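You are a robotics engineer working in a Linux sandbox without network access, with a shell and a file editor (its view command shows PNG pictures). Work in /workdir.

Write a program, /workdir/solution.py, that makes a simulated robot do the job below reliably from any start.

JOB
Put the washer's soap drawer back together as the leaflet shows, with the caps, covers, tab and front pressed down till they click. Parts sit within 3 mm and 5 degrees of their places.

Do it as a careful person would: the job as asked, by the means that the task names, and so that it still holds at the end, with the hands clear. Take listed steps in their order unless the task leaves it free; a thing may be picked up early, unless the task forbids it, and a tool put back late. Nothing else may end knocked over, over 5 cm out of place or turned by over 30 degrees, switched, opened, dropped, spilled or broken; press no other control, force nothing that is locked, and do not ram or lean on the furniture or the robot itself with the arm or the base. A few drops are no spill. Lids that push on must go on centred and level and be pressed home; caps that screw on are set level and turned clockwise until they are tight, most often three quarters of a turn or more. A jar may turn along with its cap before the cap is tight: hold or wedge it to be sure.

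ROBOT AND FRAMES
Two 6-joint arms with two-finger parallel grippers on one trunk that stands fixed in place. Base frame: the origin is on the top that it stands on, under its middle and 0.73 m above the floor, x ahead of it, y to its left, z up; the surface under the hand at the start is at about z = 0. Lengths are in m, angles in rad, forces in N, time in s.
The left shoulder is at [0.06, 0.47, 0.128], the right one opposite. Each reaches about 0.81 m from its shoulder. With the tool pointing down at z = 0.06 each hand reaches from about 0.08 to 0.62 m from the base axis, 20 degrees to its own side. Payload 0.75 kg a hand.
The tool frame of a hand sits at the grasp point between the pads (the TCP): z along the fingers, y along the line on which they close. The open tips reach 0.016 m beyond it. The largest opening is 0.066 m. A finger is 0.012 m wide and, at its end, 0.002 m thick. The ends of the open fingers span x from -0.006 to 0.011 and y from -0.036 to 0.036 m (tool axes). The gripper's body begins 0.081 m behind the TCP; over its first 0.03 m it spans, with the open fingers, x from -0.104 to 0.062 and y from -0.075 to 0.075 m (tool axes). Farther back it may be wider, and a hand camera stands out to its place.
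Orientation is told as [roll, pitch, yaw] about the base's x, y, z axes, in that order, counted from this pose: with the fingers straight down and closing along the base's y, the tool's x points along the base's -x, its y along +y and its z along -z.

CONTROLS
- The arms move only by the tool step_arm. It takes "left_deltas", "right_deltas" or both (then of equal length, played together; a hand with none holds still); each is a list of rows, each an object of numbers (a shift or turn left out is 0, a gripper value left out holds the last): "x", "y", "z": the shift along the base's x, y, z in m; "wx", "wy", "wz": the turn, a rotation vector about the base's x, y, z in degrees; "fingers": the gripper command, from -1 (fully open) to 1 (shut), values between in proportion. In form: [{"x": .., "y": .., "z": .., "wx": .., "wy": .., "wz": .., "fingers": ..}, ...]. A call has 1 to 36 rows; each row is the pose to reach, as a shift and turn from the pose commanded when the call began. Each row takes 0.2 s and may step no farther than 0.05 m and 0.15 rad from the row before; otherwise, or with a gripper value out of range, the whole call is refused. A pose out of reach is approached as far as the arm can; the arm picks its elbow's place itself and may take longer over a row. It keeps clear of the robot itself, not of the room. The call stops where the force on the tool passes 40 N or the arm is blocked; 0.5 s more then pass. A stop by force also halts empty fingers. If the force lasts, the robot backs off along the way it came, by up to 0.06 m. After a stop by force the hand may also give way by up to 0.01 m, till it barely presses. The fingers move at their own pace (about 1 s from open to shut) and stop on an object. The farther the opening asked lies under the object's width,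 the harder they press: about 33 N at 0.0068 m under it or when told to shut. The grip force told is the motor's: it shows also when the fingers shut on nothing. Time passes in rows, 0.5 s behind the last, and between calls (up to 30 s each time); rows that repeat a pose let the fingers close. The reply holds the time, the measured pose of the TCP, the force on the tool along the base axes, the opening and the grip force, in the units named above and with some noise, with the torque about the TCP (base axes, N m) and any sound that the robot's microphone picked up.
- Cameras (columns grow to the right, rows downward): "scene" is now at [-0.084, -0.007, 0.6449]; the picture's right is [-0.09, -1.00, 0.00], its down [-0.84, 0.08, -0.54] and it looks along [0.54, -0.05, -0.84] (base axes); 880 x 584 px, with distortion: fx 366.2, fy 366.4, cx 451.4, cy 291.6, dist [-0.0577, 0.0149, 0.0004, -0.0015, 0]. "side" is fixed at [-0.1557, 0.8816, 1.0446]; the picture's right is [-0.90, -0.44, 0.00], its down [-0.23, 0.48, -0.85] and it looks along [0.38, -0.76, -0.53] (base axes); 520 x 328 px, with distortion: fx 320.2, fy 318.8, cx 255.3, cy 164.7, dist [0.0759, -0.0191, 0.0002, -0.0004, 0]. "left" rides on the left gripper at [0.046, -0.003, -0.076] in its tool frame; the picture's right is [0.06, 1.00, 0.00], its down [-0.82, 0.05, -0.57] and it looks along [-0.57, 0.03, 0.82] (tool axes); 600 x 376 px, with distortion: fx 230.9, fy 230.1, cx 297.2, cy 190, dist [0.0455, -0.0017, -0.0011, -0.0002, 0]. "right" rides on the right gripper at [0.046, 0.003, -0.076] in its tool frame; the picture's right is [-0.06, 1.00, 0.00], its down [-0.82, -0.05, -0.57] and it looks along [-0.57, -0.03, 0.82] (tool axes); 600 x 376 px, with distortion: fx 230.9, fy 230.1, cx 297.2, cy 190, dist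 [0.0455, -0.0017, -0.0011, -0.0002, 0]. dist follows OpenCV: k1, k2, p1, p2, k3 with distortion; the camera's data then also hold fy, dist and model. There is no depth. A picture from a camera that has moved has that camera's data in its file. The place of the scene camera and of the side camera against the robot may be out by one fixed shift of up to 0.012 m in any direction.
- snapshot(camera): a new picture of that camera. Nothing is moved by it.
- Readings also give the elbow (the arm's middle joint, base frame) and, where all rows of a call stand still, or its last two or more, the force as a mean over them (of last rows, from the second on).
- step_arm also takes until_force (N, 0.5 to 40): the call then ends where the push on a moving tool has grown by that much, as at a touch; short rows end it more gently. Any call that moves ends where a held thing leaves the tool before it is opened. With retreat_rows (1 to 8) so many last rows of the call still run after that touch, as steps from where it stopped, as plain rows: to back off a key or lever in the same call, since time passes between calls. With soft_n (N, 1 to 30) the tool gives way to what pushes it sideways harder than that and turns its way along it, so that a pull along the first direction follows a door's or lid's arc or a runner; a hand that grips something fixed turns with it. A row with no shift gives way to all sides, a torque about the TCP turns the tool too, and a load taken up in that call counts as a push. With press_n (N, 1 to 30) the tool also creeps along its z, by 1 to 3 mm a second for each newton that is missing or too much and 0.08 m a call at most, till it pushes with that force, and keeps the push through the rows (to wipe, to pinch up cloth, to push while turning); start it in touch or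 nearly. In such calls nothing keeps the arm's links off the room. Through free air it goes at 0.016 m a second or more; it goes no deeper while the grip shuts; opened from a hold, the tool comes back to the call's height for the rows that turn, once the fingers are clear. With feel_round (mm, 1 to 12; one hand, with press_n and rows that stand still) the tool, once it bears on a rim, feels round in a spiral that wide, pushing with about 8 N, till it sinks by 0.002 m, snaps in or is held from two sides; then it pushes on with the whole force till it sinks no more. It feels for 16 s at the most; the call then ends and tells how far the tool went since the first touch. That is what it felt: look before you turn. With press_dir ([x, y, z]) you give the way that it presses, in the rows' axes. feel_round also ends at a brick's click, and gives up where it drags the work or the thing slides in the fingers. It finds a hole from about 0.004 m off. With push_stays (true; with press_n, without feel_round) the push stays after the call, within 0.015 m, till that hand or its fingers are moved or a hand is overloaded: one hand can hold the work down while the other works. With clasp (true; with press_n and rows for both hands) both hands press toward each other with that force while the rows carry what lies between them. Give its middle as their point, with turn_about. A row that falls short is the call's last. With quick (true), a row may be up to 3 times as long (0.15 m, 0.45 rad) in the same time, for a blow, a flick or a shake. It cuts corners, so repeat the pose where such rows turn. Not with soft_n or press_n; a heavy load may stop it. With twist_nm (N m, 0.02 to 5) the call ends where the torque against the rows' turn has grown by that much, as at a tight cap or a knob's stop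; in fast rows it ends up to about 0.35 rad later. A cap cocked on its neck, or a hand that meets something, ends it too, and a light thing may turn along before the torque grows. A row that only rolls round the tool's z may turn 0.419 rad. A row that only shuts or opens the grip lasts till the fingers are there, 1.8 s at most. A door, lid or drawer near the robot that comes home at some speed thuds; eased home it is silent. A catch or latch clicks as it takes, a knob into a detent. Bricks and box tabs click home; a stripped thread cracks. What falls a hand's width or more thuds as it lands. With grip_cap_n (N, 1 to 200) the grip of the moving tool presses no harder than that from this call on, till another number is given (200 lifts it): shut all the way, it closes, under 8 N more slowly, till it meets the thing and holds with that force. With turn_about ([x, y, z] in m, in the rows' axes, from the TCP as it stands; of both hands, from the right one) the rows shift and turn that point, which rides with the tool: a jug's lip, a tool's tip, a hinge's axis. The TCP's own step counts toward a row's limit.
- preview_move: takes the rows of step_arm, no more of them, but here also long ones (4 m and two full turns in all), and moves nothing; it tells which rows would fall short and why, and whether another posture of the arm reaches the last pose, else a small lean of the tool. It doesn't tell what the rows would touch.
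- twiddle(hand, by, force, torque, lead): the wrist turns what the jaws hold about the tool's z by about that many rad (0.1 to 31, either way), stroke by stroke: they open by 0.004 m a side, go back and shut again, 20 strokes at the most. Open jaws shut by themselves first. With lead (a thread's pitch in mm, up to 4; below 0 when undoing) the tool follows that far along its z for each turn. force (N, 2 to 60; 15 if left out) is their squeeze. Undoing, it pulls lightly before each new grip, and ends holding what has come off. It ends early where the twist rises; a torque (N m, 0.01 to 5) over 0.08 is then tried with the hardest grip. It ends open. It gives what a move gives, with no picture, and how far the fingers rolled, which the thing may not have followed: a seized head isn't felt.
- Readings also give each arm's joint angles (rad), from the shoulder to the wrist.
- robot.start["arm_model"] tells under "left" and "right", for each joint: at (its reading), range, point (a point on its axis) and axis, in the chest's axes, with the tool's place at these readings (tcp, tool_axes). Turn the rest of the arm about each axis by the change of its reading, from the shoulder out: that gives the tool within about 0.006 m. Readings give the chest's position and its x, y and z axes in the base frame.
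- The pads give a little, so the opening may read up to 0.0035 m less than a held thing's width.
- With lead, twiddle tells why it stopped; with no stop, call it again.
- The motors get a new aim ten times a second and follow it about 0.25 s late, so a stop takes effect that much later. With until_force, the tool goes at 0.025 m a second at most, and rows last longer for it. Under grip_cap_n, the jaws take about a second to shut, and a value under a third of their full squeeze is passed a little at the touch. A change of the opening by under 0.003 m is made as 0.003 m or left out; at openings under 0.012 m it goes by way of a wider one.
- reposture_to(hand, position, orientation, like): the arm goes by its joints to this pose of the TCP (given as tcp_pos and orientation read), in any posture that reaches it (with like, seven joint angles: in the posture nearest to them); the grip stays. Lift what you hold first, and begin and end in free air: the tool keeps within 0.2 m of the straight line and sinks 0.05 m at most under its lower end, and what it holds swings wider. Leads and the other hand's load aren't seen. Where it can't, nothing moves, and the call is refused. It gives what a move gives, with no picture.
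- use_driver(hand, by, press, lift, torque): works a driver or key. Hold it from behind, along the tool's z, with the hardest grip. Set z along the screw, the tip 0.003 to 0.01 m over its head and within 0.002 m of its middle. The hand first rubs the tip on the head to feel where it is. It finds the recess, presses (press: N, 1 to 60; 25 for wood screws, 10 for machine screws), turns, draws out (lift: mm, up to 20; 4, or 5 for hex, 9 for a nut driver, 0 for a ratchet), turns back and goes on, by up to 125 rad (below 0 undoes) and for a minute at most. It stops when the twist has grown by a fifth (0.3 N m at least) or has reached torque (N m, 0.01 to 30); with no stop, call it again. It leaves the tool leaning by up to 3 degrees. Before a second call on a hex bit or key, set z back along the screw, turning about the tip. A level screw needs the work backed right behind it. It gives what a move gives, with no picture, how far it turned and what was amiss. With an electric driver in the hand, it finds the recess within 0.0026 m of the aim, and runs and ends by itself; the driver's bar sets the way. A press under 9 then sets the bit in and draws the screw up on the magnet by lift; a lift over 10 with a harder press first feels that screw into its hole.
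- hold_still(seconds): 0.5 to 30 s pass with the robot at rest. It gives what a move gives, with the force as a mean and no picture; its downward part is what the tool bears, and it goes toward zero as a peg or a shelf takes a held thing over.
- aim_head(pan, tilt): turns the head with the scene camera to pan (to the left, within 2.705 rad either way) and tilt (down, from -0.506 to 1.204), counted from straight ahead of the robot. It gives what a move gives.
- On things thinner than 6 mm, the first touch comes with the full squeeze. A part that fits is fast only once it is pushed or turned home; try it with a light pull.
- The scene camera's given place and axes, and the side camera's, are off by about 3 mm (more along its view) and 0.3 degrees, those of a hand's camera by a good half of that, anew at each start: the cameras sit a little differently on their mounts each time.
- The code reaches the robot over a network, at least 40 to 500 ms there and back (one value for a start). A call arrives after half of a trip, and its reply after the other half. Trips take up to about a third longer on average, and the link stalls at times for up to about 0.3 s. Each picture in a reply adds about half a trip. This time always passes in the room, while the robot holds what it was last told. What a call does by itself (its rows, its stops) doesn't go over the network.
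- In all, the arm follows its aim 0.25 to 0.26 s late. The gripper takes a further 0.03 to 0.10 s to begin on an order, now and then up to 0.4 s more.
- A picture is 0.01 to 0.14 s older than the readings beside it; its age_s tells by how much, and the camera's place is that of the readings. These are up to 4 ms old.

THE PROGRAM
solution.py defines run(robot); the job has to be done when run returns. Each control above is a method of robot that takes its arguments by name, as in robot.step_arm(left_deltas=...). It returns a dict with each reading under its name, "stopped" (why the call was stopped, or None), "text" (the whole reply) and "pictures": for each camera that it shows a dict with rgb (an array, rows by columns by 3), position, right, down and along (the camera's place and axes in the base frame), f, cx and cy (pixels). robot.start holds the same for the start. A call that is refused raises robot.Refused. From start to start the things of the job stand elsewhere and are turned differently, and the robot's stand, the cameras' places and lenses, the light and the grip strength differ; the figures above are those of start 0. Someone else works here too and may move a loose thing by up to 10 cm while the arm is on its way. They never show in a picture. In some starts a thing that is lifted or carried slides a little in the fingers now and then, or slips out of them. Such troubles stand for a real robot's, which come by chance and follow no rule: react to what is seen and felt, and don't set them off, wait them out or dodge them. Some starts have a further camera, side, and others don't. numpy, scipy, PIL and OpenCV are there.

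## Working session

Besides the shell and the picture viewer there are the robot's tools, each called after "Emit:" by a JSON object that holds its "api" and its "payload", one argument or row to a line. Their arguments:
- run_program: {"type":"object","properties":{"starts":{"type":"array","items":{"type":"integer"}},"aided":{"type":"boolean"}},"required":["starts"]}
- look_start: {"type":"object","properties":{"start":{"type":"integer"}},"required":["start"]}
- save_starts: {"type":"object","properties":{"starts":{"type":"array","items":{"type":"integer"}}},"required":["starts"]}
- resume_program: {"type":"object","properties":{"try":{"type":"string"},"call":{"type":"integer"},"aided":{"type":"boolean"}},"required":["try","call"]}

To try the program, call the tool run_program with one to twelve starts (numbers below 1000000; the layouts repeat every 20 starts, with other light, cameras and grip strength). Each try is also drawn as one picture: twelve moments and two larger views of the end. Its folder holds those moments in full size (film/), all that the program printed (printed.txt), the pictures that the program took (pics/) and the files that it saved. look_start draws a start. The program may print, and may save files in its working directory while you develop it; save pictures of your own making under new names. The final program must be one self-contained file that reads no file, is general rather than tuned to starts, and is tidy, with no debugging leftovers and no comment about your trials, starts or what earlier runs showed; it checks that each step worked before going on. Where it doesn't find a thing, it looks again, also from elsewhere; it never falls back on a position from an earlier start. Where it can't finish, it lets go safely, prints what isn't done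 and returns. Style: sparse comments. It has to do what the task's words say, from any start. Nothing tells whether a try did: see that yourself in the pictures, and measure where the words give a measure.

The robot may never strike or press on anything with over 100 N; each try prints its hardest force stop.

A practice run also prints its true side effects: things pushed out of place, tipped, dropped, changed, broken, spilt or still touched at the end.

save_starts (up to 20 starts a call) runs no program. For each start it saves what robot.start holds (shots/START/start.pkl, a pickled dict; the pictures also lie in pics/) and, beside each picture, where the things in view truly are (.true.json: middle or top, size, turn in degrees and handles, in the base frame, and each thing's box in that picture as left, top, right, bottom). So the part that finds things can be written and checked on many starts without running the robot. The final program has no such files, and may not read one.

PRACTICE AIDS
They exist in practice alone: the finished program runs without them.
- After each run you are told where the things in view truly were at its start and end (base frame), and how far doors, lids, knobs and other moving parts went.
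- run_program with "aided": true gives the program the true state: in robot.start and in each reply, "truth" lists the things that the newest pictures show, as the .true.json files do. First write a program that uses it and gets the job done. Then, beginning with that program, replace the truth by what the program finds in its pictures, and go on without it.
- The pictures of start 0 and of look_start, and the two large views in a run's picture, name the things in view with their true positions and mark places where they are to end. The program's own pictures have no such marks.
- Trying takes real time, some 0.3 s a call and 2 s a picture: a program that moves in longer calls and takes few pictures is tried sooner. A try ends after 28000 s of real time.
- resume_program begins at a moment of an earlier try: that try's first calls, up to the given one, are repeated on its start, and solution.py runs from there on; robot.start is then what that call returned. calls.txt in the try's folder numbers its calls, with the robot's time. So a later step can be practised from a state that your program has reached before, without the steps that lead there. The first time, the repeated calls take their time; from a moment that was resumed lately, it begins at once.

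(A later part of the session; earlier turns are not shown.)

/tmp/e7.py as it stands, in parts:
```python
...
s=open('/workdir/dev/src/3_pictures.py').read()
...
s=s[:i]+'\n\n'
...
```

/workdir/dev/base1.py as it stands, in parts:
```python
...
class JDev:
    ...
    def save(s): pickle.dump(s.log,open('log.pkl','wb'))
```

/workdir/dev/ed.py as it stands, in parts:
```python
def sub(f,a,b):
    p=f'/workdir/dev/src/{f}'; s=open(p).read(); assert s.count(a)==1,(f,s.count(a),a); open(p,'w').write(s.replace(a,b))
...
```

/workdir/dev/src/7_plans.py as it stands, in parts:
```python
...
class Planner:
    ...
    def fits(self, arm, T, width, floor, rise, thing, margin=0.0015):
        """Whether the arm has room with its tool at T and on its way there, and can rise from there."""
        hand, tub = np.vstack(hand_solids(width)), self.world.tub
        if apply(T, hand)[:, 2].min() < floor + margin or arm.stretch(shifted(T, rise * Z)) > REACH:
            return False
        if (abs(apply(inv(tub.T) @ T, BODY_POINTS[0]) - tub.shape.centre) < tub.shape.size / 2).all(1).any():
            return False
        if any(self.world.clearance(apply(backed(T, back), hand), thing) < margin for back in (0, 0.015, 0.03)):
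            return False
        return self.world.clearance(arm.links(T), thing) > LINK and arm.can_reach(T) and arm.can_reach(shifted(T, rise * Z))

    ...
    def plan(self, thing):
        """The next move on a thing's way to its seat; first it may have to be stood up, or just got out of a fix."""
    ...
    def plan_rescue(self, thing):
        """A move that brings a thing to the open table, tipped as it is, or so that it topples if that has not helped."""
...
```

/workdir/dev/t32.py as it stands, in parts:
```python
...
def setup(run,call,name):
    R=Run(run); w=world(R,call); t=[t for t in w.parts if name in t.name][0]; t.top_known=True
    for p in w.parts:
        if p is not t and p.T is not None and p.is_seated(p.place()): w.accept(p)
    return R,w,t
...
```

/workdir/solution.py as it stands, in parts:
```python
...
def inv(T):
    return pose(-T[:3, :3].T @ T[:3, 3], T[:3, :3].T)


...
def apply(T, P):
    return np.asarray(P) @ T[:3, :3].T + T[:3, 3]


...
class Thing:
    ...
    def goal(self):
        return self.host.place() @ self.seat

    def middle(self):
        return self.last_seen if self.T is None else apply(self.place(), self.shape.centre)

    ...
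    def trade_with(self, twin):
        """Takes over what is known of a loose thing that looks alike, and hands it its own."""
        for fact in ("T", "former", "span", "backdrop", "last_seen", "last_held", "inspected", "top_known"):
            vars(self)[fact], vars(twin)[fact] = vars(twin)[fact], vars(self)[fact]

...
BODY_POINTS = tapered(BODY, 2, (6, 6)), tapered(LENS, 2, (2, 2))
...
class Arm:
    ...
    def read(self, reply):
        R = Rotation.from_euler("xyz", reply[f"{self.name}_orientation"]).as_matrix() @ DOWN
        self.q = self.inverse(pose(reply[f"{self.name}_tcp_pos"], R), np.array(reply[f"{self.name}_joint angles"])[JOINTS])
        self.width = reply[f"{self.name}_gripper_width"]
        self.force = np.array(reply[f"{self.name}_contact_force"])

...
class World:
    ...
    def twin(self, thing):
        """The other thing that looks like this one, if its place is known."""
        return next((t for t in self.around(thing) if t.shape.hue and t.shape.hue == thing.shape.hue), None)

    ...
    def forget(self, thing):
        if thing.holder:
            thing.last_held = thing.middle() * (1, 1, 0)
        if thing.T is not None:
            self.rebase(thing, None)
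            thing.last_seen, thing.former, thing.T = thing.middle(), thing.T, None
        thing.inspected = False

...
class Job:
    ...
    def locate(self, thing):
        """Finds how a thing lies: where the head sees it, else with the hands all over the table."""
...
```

```bash
cd /workdir; cat > /tmp/e.py <<'E'
exec(open('/workdir/dev/ed.py').read())
sub('7_plans.py','''        if (abs(apply(inv(tub.T) @ T, BODY_POINTS[0]) - tub.shape.centre) < tub.shape.size / 2).all(1).any():
            return False
''','''        dips_in_tub = (abs(apply(inv(tub.T) @ T, BODY_POINTS[0]) - tub.shape.centre) < tub.shape.size / 2).all(1).any()
        if dips_in_tub and len(self.misses) > 1:
            return False
''')
E
python3 /tmp/e.py; dev/build.sh final; cp solution.py dev/final_v12.py; rm -rf dev/src_v12; cp -r dev/src dev/src_v12
cat > dev/t74.py <<'E'
# exercise the new code paths offline
import sys; sys.argv=sys.argv[:1]; __name__='x'
exec(open('/workdir/dev/t32.py').read())
R,w,t=setup('038_start3013',21,'right gate'); pl=Planner(w); tw=w.twin(t); print(tw.name, w.twin(w.parts[-1]), w.twin(w.parts[2]), w.twin(w.parts[0]).name)
a,b=t.middle(),tw.middle(); w.forget(t); t.trade_with(tw); print(t.middle()-b, tw.T, tw.middle()-a, t.span, tw.span)
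t.top_known=True; m=pl.plan(t); print(m.seats, m.arm.name); pl.misses=[np.eye(4)]*2; print(pl.plan(t).seats)
class J(Job):
    def __init__(s): s.world,s.planner,s.arms,s.tub=w,pl,w.arms,w.tub
    def overview(s): pass
    def inspect(s,thing,spot,yaw=0,tilt=0,farther=0.0): print('  inspect',yaw,tilt,farther); return True
for n in range(7): pl.misses=[np.eye(4)]*n; print(n,end=''); J().locate(t)
for p in w.parts:
    if p.T is not None and p is not t:
        p.rescues=2; pl.misses=[]
        try: m=pl.plan_rescue(p); print(p.name, m.goal[2,:3])
        except Trouble as e: print(p.name,e)
E
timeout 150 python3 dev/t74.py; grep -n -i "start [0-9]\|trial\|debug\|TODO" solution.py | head
```

```text
1885 ../solution.py
left gate None None softener cap
[0. 0. 0.] None [0. 0. 0.] slice(84, 90, None) slice(78, 84, None)
True right
True
0  inspect 0 0 0.0
1  inspect 0 0 0.0
2  inspect 45 24 0.0
3  inspect 0 0 0.0
4  inspect -135 24 0.0
5  inspect 0 0 0.0
6  inspect -45 24 0.0
bleach cap [0.82 0.   0.57]
softener cap [-0.57  0.    0.82]
softener cover [0.57 0.01 0.82]
bleach cover [0.57 0.01 0.82]
liquid cup [0.57 0.01 0.82]
release tab [-0.57  0.01  0.82]
short cap [ 0.57 -0.    0.82]
front panel [0.01 0.56 0.83]
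```

Emit:
{"api": "run_program", "payload": {
  "starts": [130,131,132,133,134,135,136,137,138,139]
}}

```text
start 130: the program ran to its end; ended at 974 s after 538 calls; force stops 0; side effects: none; picture: runs/039_start130/film.png
truly, at the start (base frame, m): soap drawer tub middle [0.375, -0.065, 0.029], turned -90.0 degrees; flow gate middle [0.396, -0.382, 0.044], turned -89.0 degrees; flow gate middle [0.349, -0.383, 0.044], turned -89.0 degrees; liquid soap cup middle [0.322, -0.269, 0.045], turned -89.0 degrees; long siphon cap middle [0.292, 0.245, 0.029], turned -90.0 degrees; bleach cover middle [0.405, 0.233, 0.021], turned -90.0 degrees; long siphon cap middle [0.292, 0.185, 0.029], turned -90.0 degrees; softener cover middle [0.405, 0.137, 0.021], turned -90.0 degrees; short siphon cap middle [0.292, 0.125, 0.026], turned -90.0 degrees; release tab middle [0.287, -0.384, 0.024], turned -89.0 degrees; drawer front panel middle [0.452, -0.289, 0.049], turned -89.0 degrees; small drying mat middle [0.37, 0.185, 0.004], turned -90.0 degrees; soap drawer leaflet middle [0.609, -0.047, 0.133], turned -89.0 degrees; ribbed drying mat middle [0.368, -0.328, 0.012], turned -89.0 degrees
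truly, at the end (base frame, m): soap drawer tub middle [0.376, -0.07, 0.029], turned -90.0 degrees; flow gate middle [0.433, -0.01, 0.04], turned -90.0 degrees; flow gate middle [0.457, -0.13, 0.04], turned -90.0 degrees; liquid soap cup middle [0.323, -0.01, 0.041], turned -90.0 degrees; long siphon cap middle [0.377, -0.13, 0.027], turned -157.0 degrees; bleach cover middle [0.324, -0.07, 0.064], turned -90.0 degrees; long siphon cap middle [0.347, -0.07, 0.027], turned -130.0 degrees; softener cover middle [0.339, -0.13, 0.064], turned -90.0 degrees; short siphon cap middle [0.311, -0.01, 0.028], turned -82.0 degrees; release tab middle [0.444, -0.07, 0.055], turned -89.0 degrees; drawer front panel middle [0.256, -0.07, 0.043], turned -90.0 degrees; ribbed drying mat middle [0.356, -0.332, 0.012], turned -90.0 degrees; small drying mat middle [0.37, 0.185, 0.004], turned -90.0 degrees
The soap drawer is together.

start 131: the program ran to its end; ended at 1178 s after 536 calls; force stops 0; side effects: none; picture: runs/039_start131/film.png
truly, at the start (base frame, m): soap drawer tub middle [0.375, -0.065, 0.029], turned -90.0 degrees; flow gate middle [0.391, -0.367, 0.044], turned -86.0 degrees; flow gate middle [0.345, -0.371, 0.044], turned -86.0 degrees; liquid soap cup middle [0.315, -0.258, 0.045], turned -86.0 degrees; long siphon cap middle [0.292, 0.245, 0.029], turned -90.0 degrees; bleach cover middle [0.405, 0.233, 0.021], turned -90.0 degrees; long siphon cap middle [0.292, 0.185, 0.029], turned -90.0 degrees; softener cover middle [0.405, 0.137, 0.021], turned -90.0 degrees; short siphon cap middle [0.292, 0.125, 0.026], turned -90.0 degrees; release tab middle [0.287, -0.375, 0.024], turned -86.0 degrees; drawer front panel middle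 [0.449, -0.308, 0.049], turned -86.0 degrees; ribbed drying mat middle [0.364, -0.314, 0.012], turned -86.0 degrees; small drying mat middle [0.37, 0.185, 0.004], turned -90.0 degrees; soap drawer leaflet middle [0.625, -0.027, 0.133], turned -87.0 degrees
truly, at the end (base frame, m): soap drawer tub middle [0.38, -0.07, 0.029], turned -91.0 degrees; flow gate middle [0.461, -0.132, 0.04], turned -91.0 degrees; flow gate middle [0.439, -0.011, 0.04], turned -91.0 degrees; liquid soap cup middle [0.329, -0.01, 0.041], turned -91.0 degrees; long siphon cap middle [0.351, -0.07, 0.027], turned -149.0 degrees; bleach cover middle [0.328, -0.069, 0.064], turned -91.0 degrees; long siphon cap middle [0.38, -0.13, 0.027], turned -141.0 degrees; softener cover middle [0.342, -0.13, 0.064], turned -91.0 degrees; short siphon cap middle [0.317, -0.009, 0.028], turned -87.0 degrees; release tab middle [0.448, -0.071, 0.055], turned -90.0 degrees; drawer front panel middle [0.26, -0.068, 0.043], turned -91.0 degrees; ribbed drying mat middle [0.344, -0.32, 0.012], turned -88.0 degrees; small drying mat middle [0.37, 0.185, 0.004], turned -90.0 degrees
The soap drawer is together.

start 132: the program ran to its end; ended at 978 s after 540 calls; force stops 0; side effects: none; picture: runs/039_start132/film.png
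truly, at the start (base frame, m): soap drawer tub middle [0.375, -0.065, 0.029], turned -90.0 degrees; flow gate middle [0.393, -0.38, 0.044], turned -90.0 degrees; flow gate middle [0.346, -0.38, 0.044], turned -90.0 degrees; liquid soap cup middle [0.325, -0.265, 0.045], turned -90.0 degrees; long siphon cap middle [0.292, 0.245, 0.029], turned -90.0 degrees; bleach cover middle [0.405, 0.233, 0.021], turned -90.0 degrees; long siphon cap middle [0.292, 0.185, 0.029], turned -90.0 degrees; softener cover middle [0.405, 0.137, 0.021], turned -90.0 degrees; short siphon cap middle [0.292, 0.125, 0.026], turned -90.0 degrees; release tab middle [0.288, -0.38, 0.024], turned -90.0 degrees; drawer front panel middle [0.454, -0.325, 0.049], turned -90.0 degrees; small drying mat middle [0.37, 0.185, 0.004], turned -90.0 degrees; ribbed drying mat middle [0.37, -0.325, 0.012], turned -90.0 degrees; soap drawer leaflet middle [0.627, -0.035, 0.133], turned -86.0 degrees
truly, at the end (base frame, m): soap drawer tub middle [0.378, -0.067, 0.029], turned -90.0 degrees; flow gate middle [0.459, -0.128, 0.04], turned -90.0 degrees; flow gate middle [0.437, -0.007, 0.04], turned -90.0 degrees; liquid soap cup middle [0.327, -0.007, 0.041], turned -90.0 degrees; long siphon cap middle [0.379, -0.127, 0.027], turned -155.0 degrees; bleach cover middle [0.326, -0.067, 0.064], turned -90.0 degrees; long siphon cap middle [0.349, -0.067, 0.027], turned -143.0 degrees; softener cover middle [0.341, -0.127, 0.064], turned -90.0 degrees; short siphon cap middle [0.315, -0.007, 0.028], turned -85.0 degrees; release tab middle [0.446, -0.067, 0.055], turned -90.0 degrees; drawer front panel middle [0.258, -0.066, 0.043], turned -90.0 degrees; ribbed drying mat middle [0.354, -0.329,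 0.012], turned -92.0 degrees; small drying mat middle [0.37, 0.185, 0.004], turned -90.0 degrees
The soap drawer is together.

start 133: the program ran to its end; ended at 1154 s after 621 calls; force stops 0; side effects: none; picture: runs/039_start133/film.png
truly, at the start (base frame, m): soap drawer tub middle [0.375, -0.065, 0.029], turned -90.0 degrees; flow gate middle [0.393, -0.38, 0.044], turned -90.0 degrees; flow gate middle [0.346, -0.38, 0.044], turned -90.0 degrees; liquid soap cup middle [0.325, -0.265, 0.045], turned -90.0 degrees; long siphon cap middle [0.285, 0.265, 0.018], turned -153.0 degrees; bleach cover middle [0.405, 0.233, 0.021], turned -90.0 degrees; long siphon cap middle [0.292, 0.185, 0.029], turned -90.0 degrees; softener cover middle [0.405, 0.137, 0.021], turned -90.0 degrees; short siphon cap middle [0.292, 0.125, 0.026], turned -90.0 degrees; release tab middle [0.288, -0.38, 0.024], turned -90.0 degrees; drawer front panel middle [0.454, -0.325, 0.049], turned -90.0 degrees; small drying mat middle [0.37, 0.185, 0.004], turned -90.0 degrees; ribbed drying mat middle [0.37, -0.325, 0.012], turned -90.0 degrees; soap drawer leaflet middle [0.62, -0.025, 0.133], turned -93.0 degrees
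truly, at the end (base frame, m): soap drawer tub middle [0.377, -0.073, 0.029], turned -91.0 degrees; flow gate middle [0.457, -0.135, 0.04], turned -91.0 degrees; flow gate middle [0.437, -0.014, 0.04], turned -91.0 degrees; liquid soap cup middle [0.326, -0.012, 0.041], turned -91.0 degrees; long siphon cap middle [0.348, -0.073, 0.027], turned -5.0 degrees; bleach cover middle [0.325, -0.073, 0.064], turned -91.0 degrees; long siphon cap middle [0.378, -0.134, 0.027], turned -160.0 degrees; softener cover middle [0.34, -0.133, 0.064], turned -91.0 degrees; short siphon cap middle [0.314, -0.012, 0.028], turned -82.0 degrees; release tab middle [0.445, -0.074, 0.055], turned -90.0 degrees; drawer front panel middle [0.257, -0.072, 0.043], turned -91.0 degrees; ribbed drying mat middle [0.35, -0.329, 0.012], turned -92.0 degrees; small drying mat middle [0.37, 0.185, 0.004], turned -90.0 degrees
The soap drawer is together.

start 134: the program ran to its end; ended at 974 s after 517 calls; force stops 0; side effects: none; picture: runs/039_start134/film.png
truly, at the start (base frame, m): soap drawer tub middle [0.375, -0.065, 0.029], turned -90.0 degrees; flow gate middle [0.393, -0.38, 0.044], turned -90.0 degrees; flow gate middle [0.346, -0.38, 0.044], turned -90.0 degrees; liquid soap cup middle [0.325, -0.265, 0.045], turned -90.0 degrees; long siphon cap middle [0.292, 0.245, 0.029], turned -90.0 degrees; bleach cover middle [0.405, 0.233, 0.021], turned -90.0 degrees; long siphon cap middle [0.292, 0.185, 0.029], turned -90.0 degrees; softener cover middle [0.405, 0.137, 0.021], turned -90.0 degrees; short siphon cap middle [0.292, 0.125, 0.026], turned -90.0 degrees; release tab middle [0.288, -0.38, 0.024], turned -90.0 degrees; drawer front panel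 middle [0.454, -0.325, 0.049], turned -90.0 degrees; ribbed drying mat middle [0.37, -0.325, 0.012], turned -90.0 degrees; small drying mat middle [0.37, 0.185, 0.004], turned -90.0 degrees; soap drawer leaflet middle [0.618, -0.132, 0.133], turned -93.0 degrees
truly, at the end (base frame, m): soap drawer tub middle [0.376, -0.074, 0.029], turned -90.0 degrees; flow gate middle [0.457, -0.135, 0.04], turned -90.0 degrees; flow gate middle [0.434, -0.014, 0.04], turned -90.0 degrees; liquid soap cup middle [0.324, -0.015, 0.041], turned -90.0 degrees; long siphon cap middle [0.347, -0.074, 0.027], turned -148.0 degrees; bleach cover middle [0.324, -0.074, 0.064], turned -90.0 degrees; long siphon cap middle [0.377, -0.135, 0.027], turned -143.0 degrees; softener cover middle [0.339, -0.135, 0.064], turned -90.0 degrees; short siphon cap middle [0.312, -0.015, 0.028], turned -97.0 degrees; release tab middle [0.444, -0.074, 0.055], turned -90.0 degrees; drawer front panel middle [0.256, -0.074, 0.043], turned -90.0 degrees; ribbed drying mat middle [0.355, -0.328, 0.012], turned -91.0 degrees; small drying mat middle [0.37, 0.185, 0.004], turned -90.0 degrees; soap drawer leaflet middle [0.618, -0.132, 0.133], turned -93.0 degrees
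The soap drawer is together.

start 135: the program ran to its end; ended at 1014 s after 488 calls; force stops 0; side effects: none; picture: runs/039_start135/film.png
truly, at the start (base frame, m): soap drawer tub middle [0.375, -0.065, 0.029], turned -90.0 degrees; flow gate middle [0.396, -0.365, 0.044], turned -82.0 degrees; flow gate middle [0.35, -0.372, 0.044], turned -82.0 degrees; liquid soap cup middle [0.313, -0.261, 0.045], turned -82.0 degrees; long siphon cap middle [0.292, 0.245, 0.029], turned -90.0 degrees; bleach cover middle [0.405, 0.233, 0.021], turned -90.0 degrees; long siphon cap middle [0.292, 0.185, 0.029], turned -90.0 degrees; softener cover middle [0.405, 0.137, 0.021], turned -90.0 degrees; short siphon cap middle [0.292, 0.125, 0.026], turned -90.0 degrees; release tab middle [0.292, -0.38, 0.024], turned -82.0 degrees; drawer front panel middle [0.449, -0.302, 0.049], turned -82.0 degrees; small drying mat middle [0.37, 0.185, 0.004], turned -90.0 degrees; ribbed drying mat middle [0.365, -0.314, 0.012], turned -82.0 degrees; soap drawer leaflet middle [0.621, -0.068, 0.133], turned -92.0 degrees
truly, at the end (base frame, m): soap drawer tub middle [0.377, -0.068, 0.029], turned -90.0 degrees; flow gate middle [0.458, -0.129, 0.04], turned -90.0 degrees; flow gate middle [0.436, -0.008, 0.04], turned -91.0 degrees; liquid soap cup middle [0.325, -0.008, 0.041], turned -90.0 degrees; long siphon cap middle [0.378, -0.128, 0.027], turned -158.0 degrees; bleach cover middle [0.325, -0.068, 0.064], turned -90.0 degrees; long siphon cap middle [0.348, -0.068, 0.027], turned -144.0 degrees; softener cover middle [0.34, -0.128, 0.064], turned -91.0 degrees; short siphon cap middle [0.313, -0.008, 0.028], turned -83.0 degrees; release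 tab middle [0.445, -0.069, 0.055], turned -90.0 degrees; drawer front panel middle [0.257, -0.067, 0.043], turned -90.0 degrees; ribbed drying mat middle [0.349, -0.318, 0.012], turned -84.0 degrees; small drying mat middle [0.37, 0.185, 0.004], turned -90.0 degrees
The soap drawer is together.

start 136: the program ran to its end; ended at 1153 s after 546 calls; force stops 0; side effects: none; picture: runs/039_start136/film.png
truly, at the start (base frame, m): soap drawer tub middle [0.375, -0.065, 0.029], turned -90.0 degrees; flow gate middle [0.393, -0.38, 0.044], turned -90.0 degrees; flow gate middle [0.346, -0.38, 0.044], turned -90.0 degrees; liquid soap cup middle [0.325, -0.265, 0.045], turned -90.0 degrees; long siphon cap middle [0.292, 0.245, 0.029], turned -90.0 degrees; bleach cover middle [0.405, 0.233, 0.021], turned -90.0 degrees; long siphon cap middle [0.292, 0.185, 0.029], turned -90.0 degrees; softener cover middle [0.405, 0.137, 0.021], turned -90.0 degrees; short siphon cap middle [0.292, 0.125, 0.026], turned -90.0 degrees; release tab middle [0.288, -0.38, 0.024], turned -90.0 degrees; drawer front panel middle [0.454, -0.325, 0.049], turned -90.0 degrees; small drying mat middle [0.37, 0.185, 0.004], turned -90.0 degrees; ribbed drying mat middle [0.37, -0.325, 0.012], turned -90.0 degrees; soap drawer leaflet middle [0.631, -0.095, 0.133], turned -90.0 degrees
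truly, at the end (base frame, m): soap drawer tub middle [0.378, -0.069, 0.029], turned -89.0 degrees; flow gate middle [0.435, -0.008, 0.04], turned -89.0 degrees; flow gate middle [0.459, -0.129, 0.04], turned -89.0 degrees; liquid soap cup middle [0.324, -0.01, 0.041], turned -89.0 degrees; long siphon cap middle [0.379, -0.129, 0.027], turned -156.0 degrees; bleach cover middle [0.326, -0.07, 0.064], turned -89.0 degrees; long siphon cap middle [0.349, -0.069, 0.027], turned -142.0 degrees; softener cover middle [0.341, -0.13, 0.064], turned -89.0 degrees; short siphon cap middle [0.312, -0.01, 0.028], turned -90.0 degrees; release tab middle [0.446, -0.068, 0.055], turned -89.0 degrees; drawer front panel middle [0.258, -0.07, 0.043], turned -89.0 degrees; ribbed drying mat middle [0.352, -0.331, 0.012], turned -91.0 degrees; small drying mat middle [0.37, 0.185, 0.004], turned -90.0 degrees
The soap drawer is together.

start 137: the program ran to its end; ended at 1071 s after 549 calls; force stops 0; side effects: none; picture: runs/039_start137/film.png
truly, at the start (base frame, m): soap drawer tub middle [0.375, -0.065, 0.029], turned -90.0 degrees; flow gate middle [0.393, -0.38, 0.044], turned -90.0 degrees; flow gate middle [0.346, -0.38, 0.044], turned -90.0 degrees; liquid soap cup middle [0.325, -0.265, 0.045], turned -90.0 degrees; long siphon cap middle [0.292, 0.245, 0.029], turned -90.0 degrees; bleach cover middle [0.405, 0.233, 0.021], turned -90.0 degrees; long siphon cap middle [0.292, 0.185, 0.029], turned -90.0 degrees; softener cover middle [0.405, 0.137, 0.021], turned -90.0 degrees; short siphon cap middle [0.292, 0.125, 0.026], turned -90.0 degrees; release tab middle [0.288, -0.38, 0.024], turned -90.0 degrees; drawer front panel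 middle [0.454, -0.325, 0.049], turned -90.0 degrees; ribbed drying mat middle [0.37, -0.325, 0.012], turned -90.0 degrees; small drying mat middle [0.37, 0.185, 0.004], turned -90.0 degrees; soap drawer leaflet middle [0.618, 0.023, 0.133], turned -89.0 degrees
truly, at the end (base frame, m): soap drawer tub middle [0.377, -0.068, 0.029], turned -91.0 degrees; flow gate middle [0.436, -0.007, 0.04], turned -91.0 degrees; flow gate middle [0.458, -0.129, 0.04], turned 89.0 degrees; liquid soap cup middle [0.325, -0.007, 0.041], turned -91.0 degrees; long siphon cap middle [0.378, -0.128, 0.027], turned -161.0 degrees; bleach cover middle [0.325, -0.067, 0.064], turned -90.0 degrees; long siphon cap middle [0.348, -0.067, 0.027], turned -143.0 degrees; softener cover middle [0.34, -0.128, 0.064], turned -91.0 degrees; short siphon cap middle [0.313, -0.007, 0.028], turned -86.0 degrees; release tab middle [0.445, -0.068, 0.055], turned -90.0 degrees; drawer front panel middle [0.257, -0.066, 0.043], turned -90.0 degrees; ribbed drying mat middle [0.352, -0.33, 0.012], turned -91.0 degrees; small drying mat middle [0.37, 0.185, 0.004], turned -90.0 degrees
The soap drawer is together.

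start 138: the program ran to its end; ended at 1002 s after 544 calls; force stops 0; side effects: none; picture: runs/039_start138/film.png
truly, at the start (base frame, m): soap drawer tub middle [0.375, -0.065, 0.029], turned -90.0 degrees; flow gate middle [0.393, -0.38, 0.044], turned -90.0 degrees; flow gate middle [0.346, -0.38, 0.044], turned -90.0 degrees; liquid soap cup middle [0.325, -0.265, 0.045], turned -90.0 degrees; long siphon cap middle [0.292, 0.245, 0.029], turned -90.0 degrees; bleach cover middle [0.405, 0.233, 0.021], turned -90.0 degrees; long siphon cap middle [0.292, 0.185, 0.029], turned -90.0 degrees; softener cover middle [0.405, 0.137, 0.021], turned -90.0 degrees; short siphon cap middle [0.292, 0.125, 0.026], turned -90.0 degrees; release tab middle [0.288, -0.38, 0.024], turned -90.0 degrees; drawer front panel middle [0.454, -0.325, 0.049], turned -90.0 degrees; small drying mat middle [0.37, 0.185, 0.004], turned -90.0 degrees; ribbed drying mat middle [0.37, -0.325, 0.012], turned -90.0 degrees; soap drawer leaflet middle [0.611, -0.013, 0.133], turned -92.0 degrees
truly, at the end (base frame, m): soap drawer tub middle [0.38, -0.07, 0.029], turned -91.0 degrees; flow gate middle [0.44, -0.011, 0.04], turned -91.0 degrees; flow gate middle [0.46, -0.132, 0.04], turned -91.0 degrees; liquid soap cup middle [0.329, -0.01, 0.041], turned -91.0 degrees; long siphon cap middle [0.351, -0.07, 0.027], turned -144.0 degrees; bleach cover middle [0.328, -0.069, 0.064], turned -91.0 degrees; softener cover middle [0.342, -0.13, 0.064], turned -91.0 degrees; short siphon cap middle [0.317, -0.009, 0.028], turned -82.0 degrees; release tab middle [0.448, -0.072, 0.055], turned -91.0 degrees; drawer front panel middle [0.26, -0.068, 0.043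], turned -91.0 degrees; ribbed drying mat middle [0.354, -0.328, 0.012], turned -92.0 degrees; small drying mat middle [0.37, 0.185, 0.004], turned -90.0 degrees
The soap drawer is together.

start 139: the program ran to its end; ended at 1056 s after 543 calls; force stops 0; side effects: none; picture: runs/039_start139/film.png
truly, at the start (base frame, m): soap drawer tub middle [0.375, -0.065, 0.029], turned -90.0 degrees; flow gate middle [0.393, -0.385, 0.044], turned -87.0 degrees; flow gate middle [0.346, -0.388, 0.044], turned -87.0 degrees; liquid soap cup middle [0.319, -0.274, 0.045], turned -87.0 degrees; long siphon cap middle [0.305, 0.238, 0.018], turned 35.0 degrees; bleach cover middle [0.405, 0.233, 0.021], turned -90.0 degrees; long siphon cap middle [0.292, 0.185, 0.029], turned -90.0 degrees; softener cover middle [0.405, 0.137, 0.021], turned -90.0 degrees; short siphon cap middle [0.292, 0.125, 0.026], turned -90.0 degrees; release tab middle [0.288, -0.391, 0.024], turned -87.0 degrees; drawer front panel middle [0.452, -0.327, 0.049], turned -87.0 degrees; small drying mat middle [0.37, 0.185, 0.004], turned -90.0 degrees; ribbed drying mat middle [0.367, -0.331, 0.012], turned -87.0 degrees; soap drawer leaflet middle [0.635, -0.037, 0.133], turned -92.0 degrees
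truly, at the end (base frame, m): soap drawer tub middle [0.376, -0.072, 0.029], turned -91.0 degrees; flow gate middle [0.436, -0.012, 0.04], turned -91.0 degrees; flow gate middle [0.456, -0.134, 0.04], turned -91.0 degrees; liquid soap cup middle [0.325, -0.01, 0.041], turned -91.0 degrees; long siphon cap middle [0.347, -0.071, 0.027], turned 82.0 degrees; bleach cover middle [0.324, -0.071, 0.064], turned -91.0 degrees; long siphon cap middle [0.376, -0.132, 0.027], turned -153.0 degrees; softener cover middle [0.338, -0.131, 0.064], turned -91.0 degrees; short siphon cap middle [0.313, -0.01, 0.028], turned -97.0 degrees; release tab middle [0.444, -0.073, 0.055], turned -91.0 degrees; drawer front panel middle [0.256, -0.069, 0.043], turned -91.0 degrees; ribbed drying mat middle [0.353, -0.334, 0.012], turned -89.0 degrees; small drying mat middle [0.37, 0.185, 0.004], turned -90.0 degrees
The soap drawer is together.
```

```bash
cd /workdir; cmp solution.py dev/final_v12.py && cmp solution.py runs/039_start130/solution.py && echo "solution.py is the tested file"; python3 - <<'E'
from PIL import Image, ImageDraw
import glob,os
rows=[]
for s in range(130,140):
    f=sorted(glob.glob(f'/workdir/runs/039_start{s}/pics/*_scene.png'))[2:]
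    print(s,len(f)); rows.append((s,f))
W,H=196,130
for name,part in (('a',rows[:5]),('b',rows[5:])):
    lines=[(s,f[i:i+8]) for s,f in part for i in range(0,len(f),8)]
    S=Image.new('RGB',(W*8,H*len(lines)))
    for r,(s,f) in enumerate(lines):
        for c,p in enumerate(f):
            im=Image.open(p).convert('RGB').crop((270,165,690,445)).resize((W,H),Image.LANCZOS)
            ImageDraw.Draw(im).text((2,2),f'{s} {os.path.basename(p)[:3]}',fill='red'); S.paste(im,(c*W,r*H))
    S.save(f'/workdir/v/fin_{name}.png')
E
```

```text
solution.py is the tested file
130 11
131 10
132 10
133 11
134 10
135 11
136 10
137 10
138 10
139 10
```

View /workdir/v/fin_a.png

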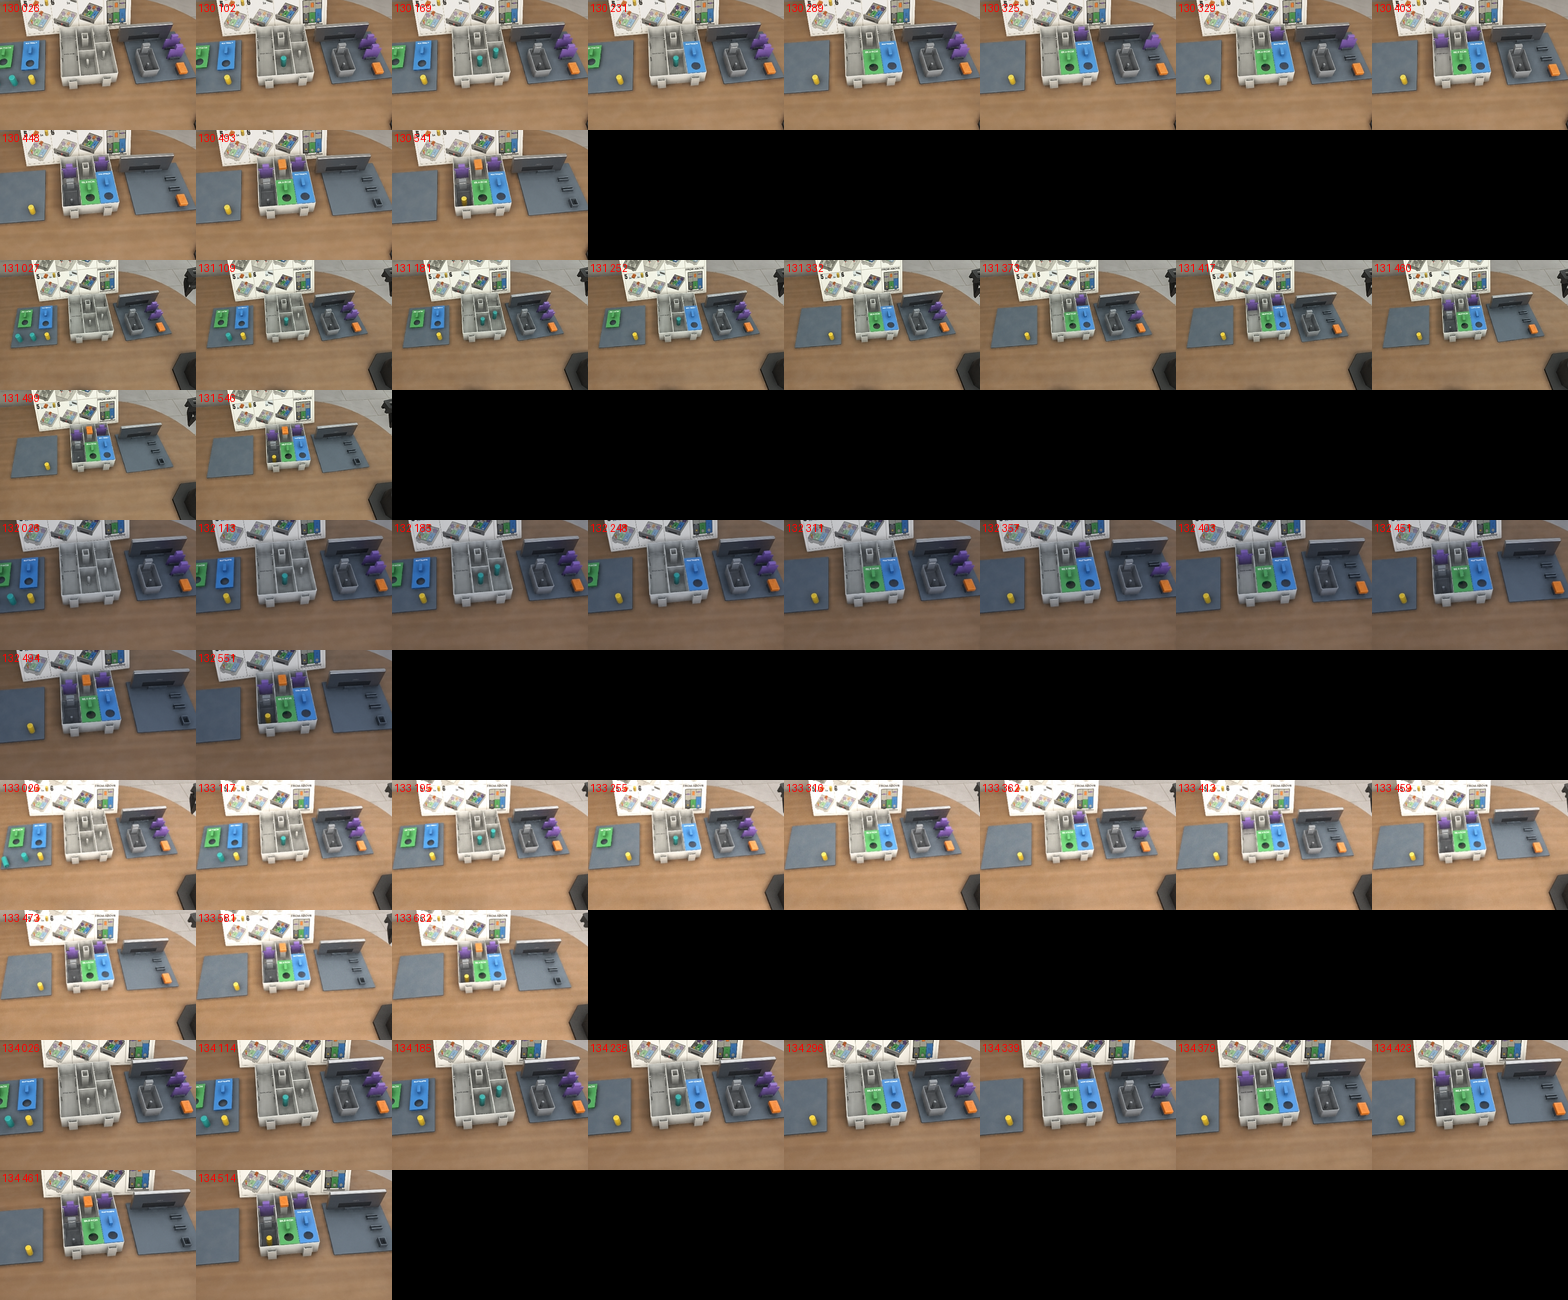

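View /workdir/v/fin_b.png

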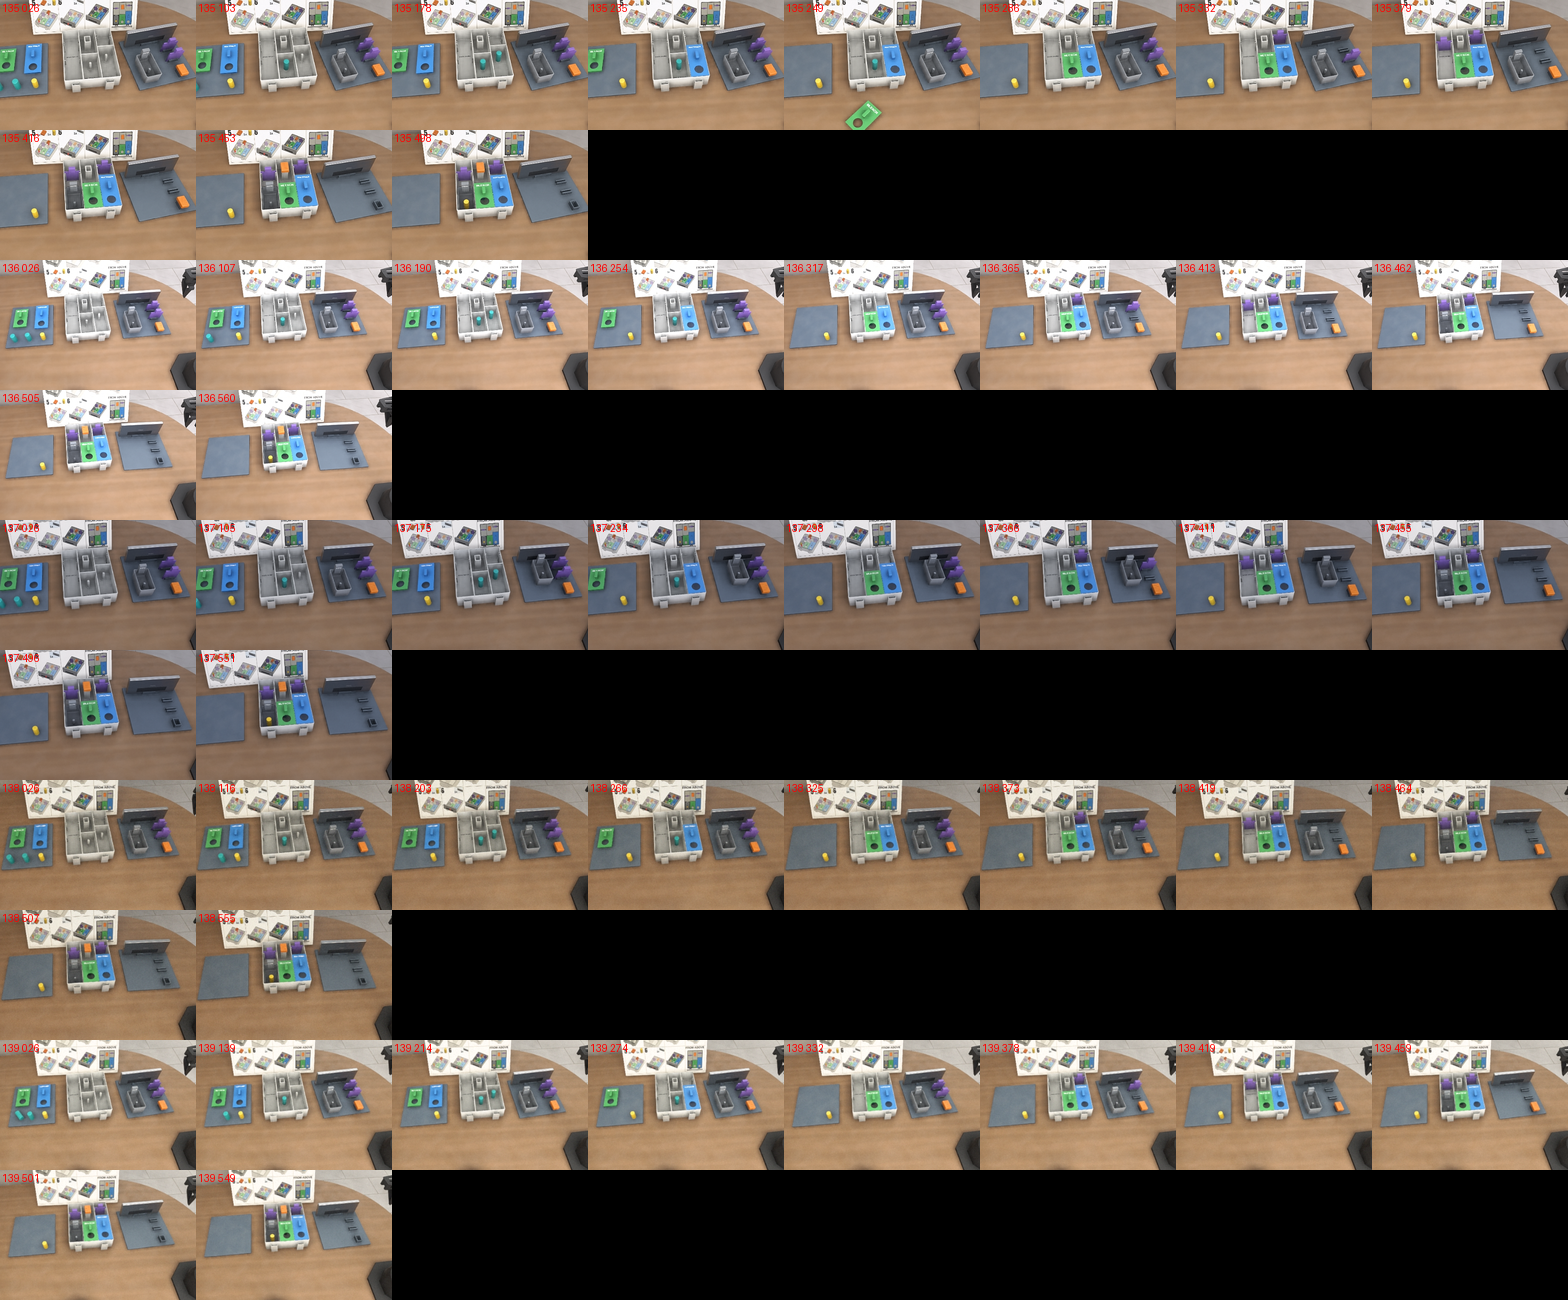

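View /workdir/runs/039_start138/film.png

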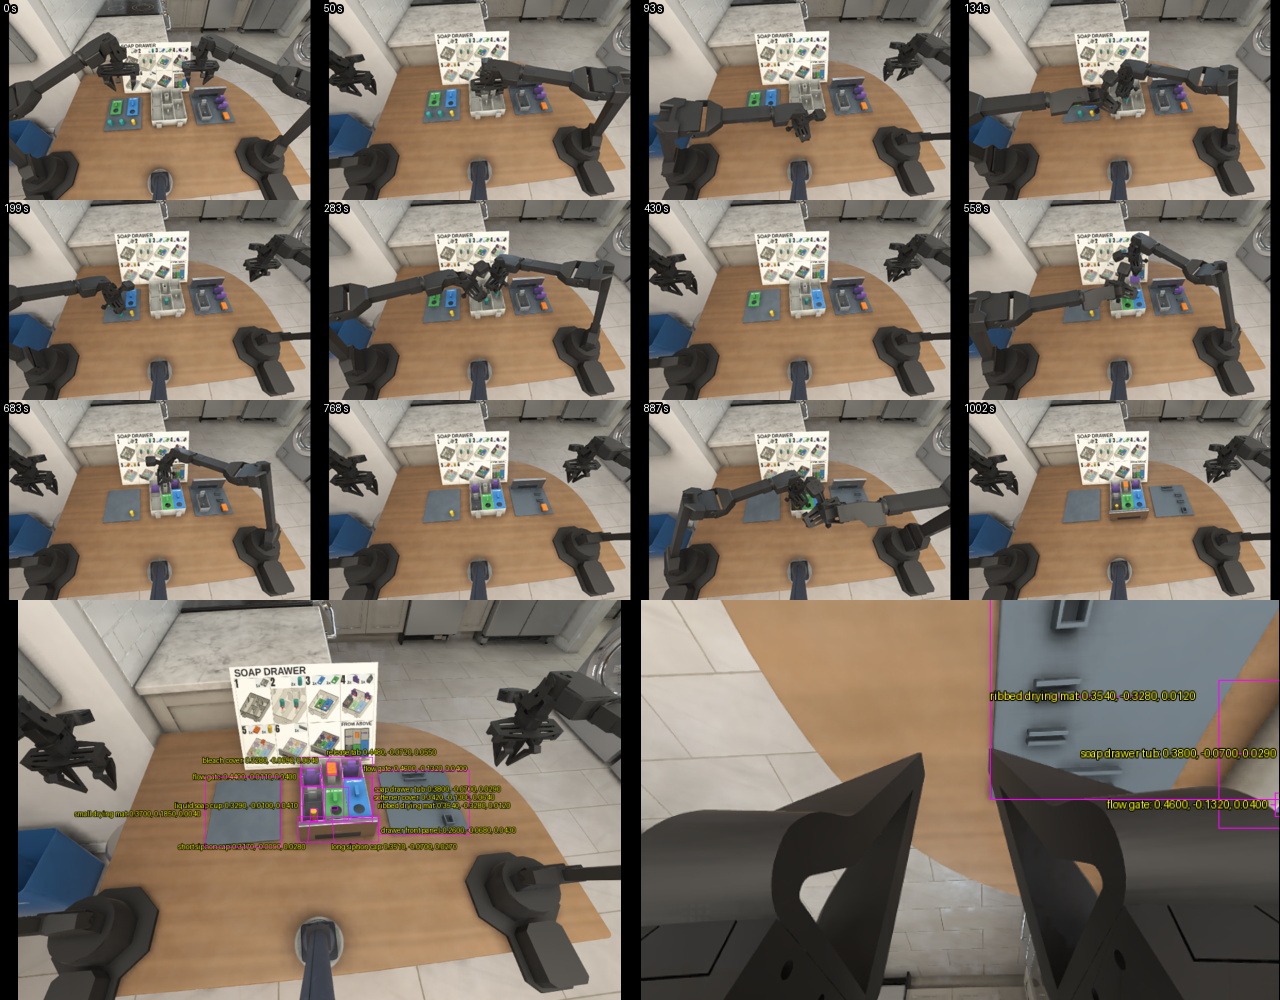

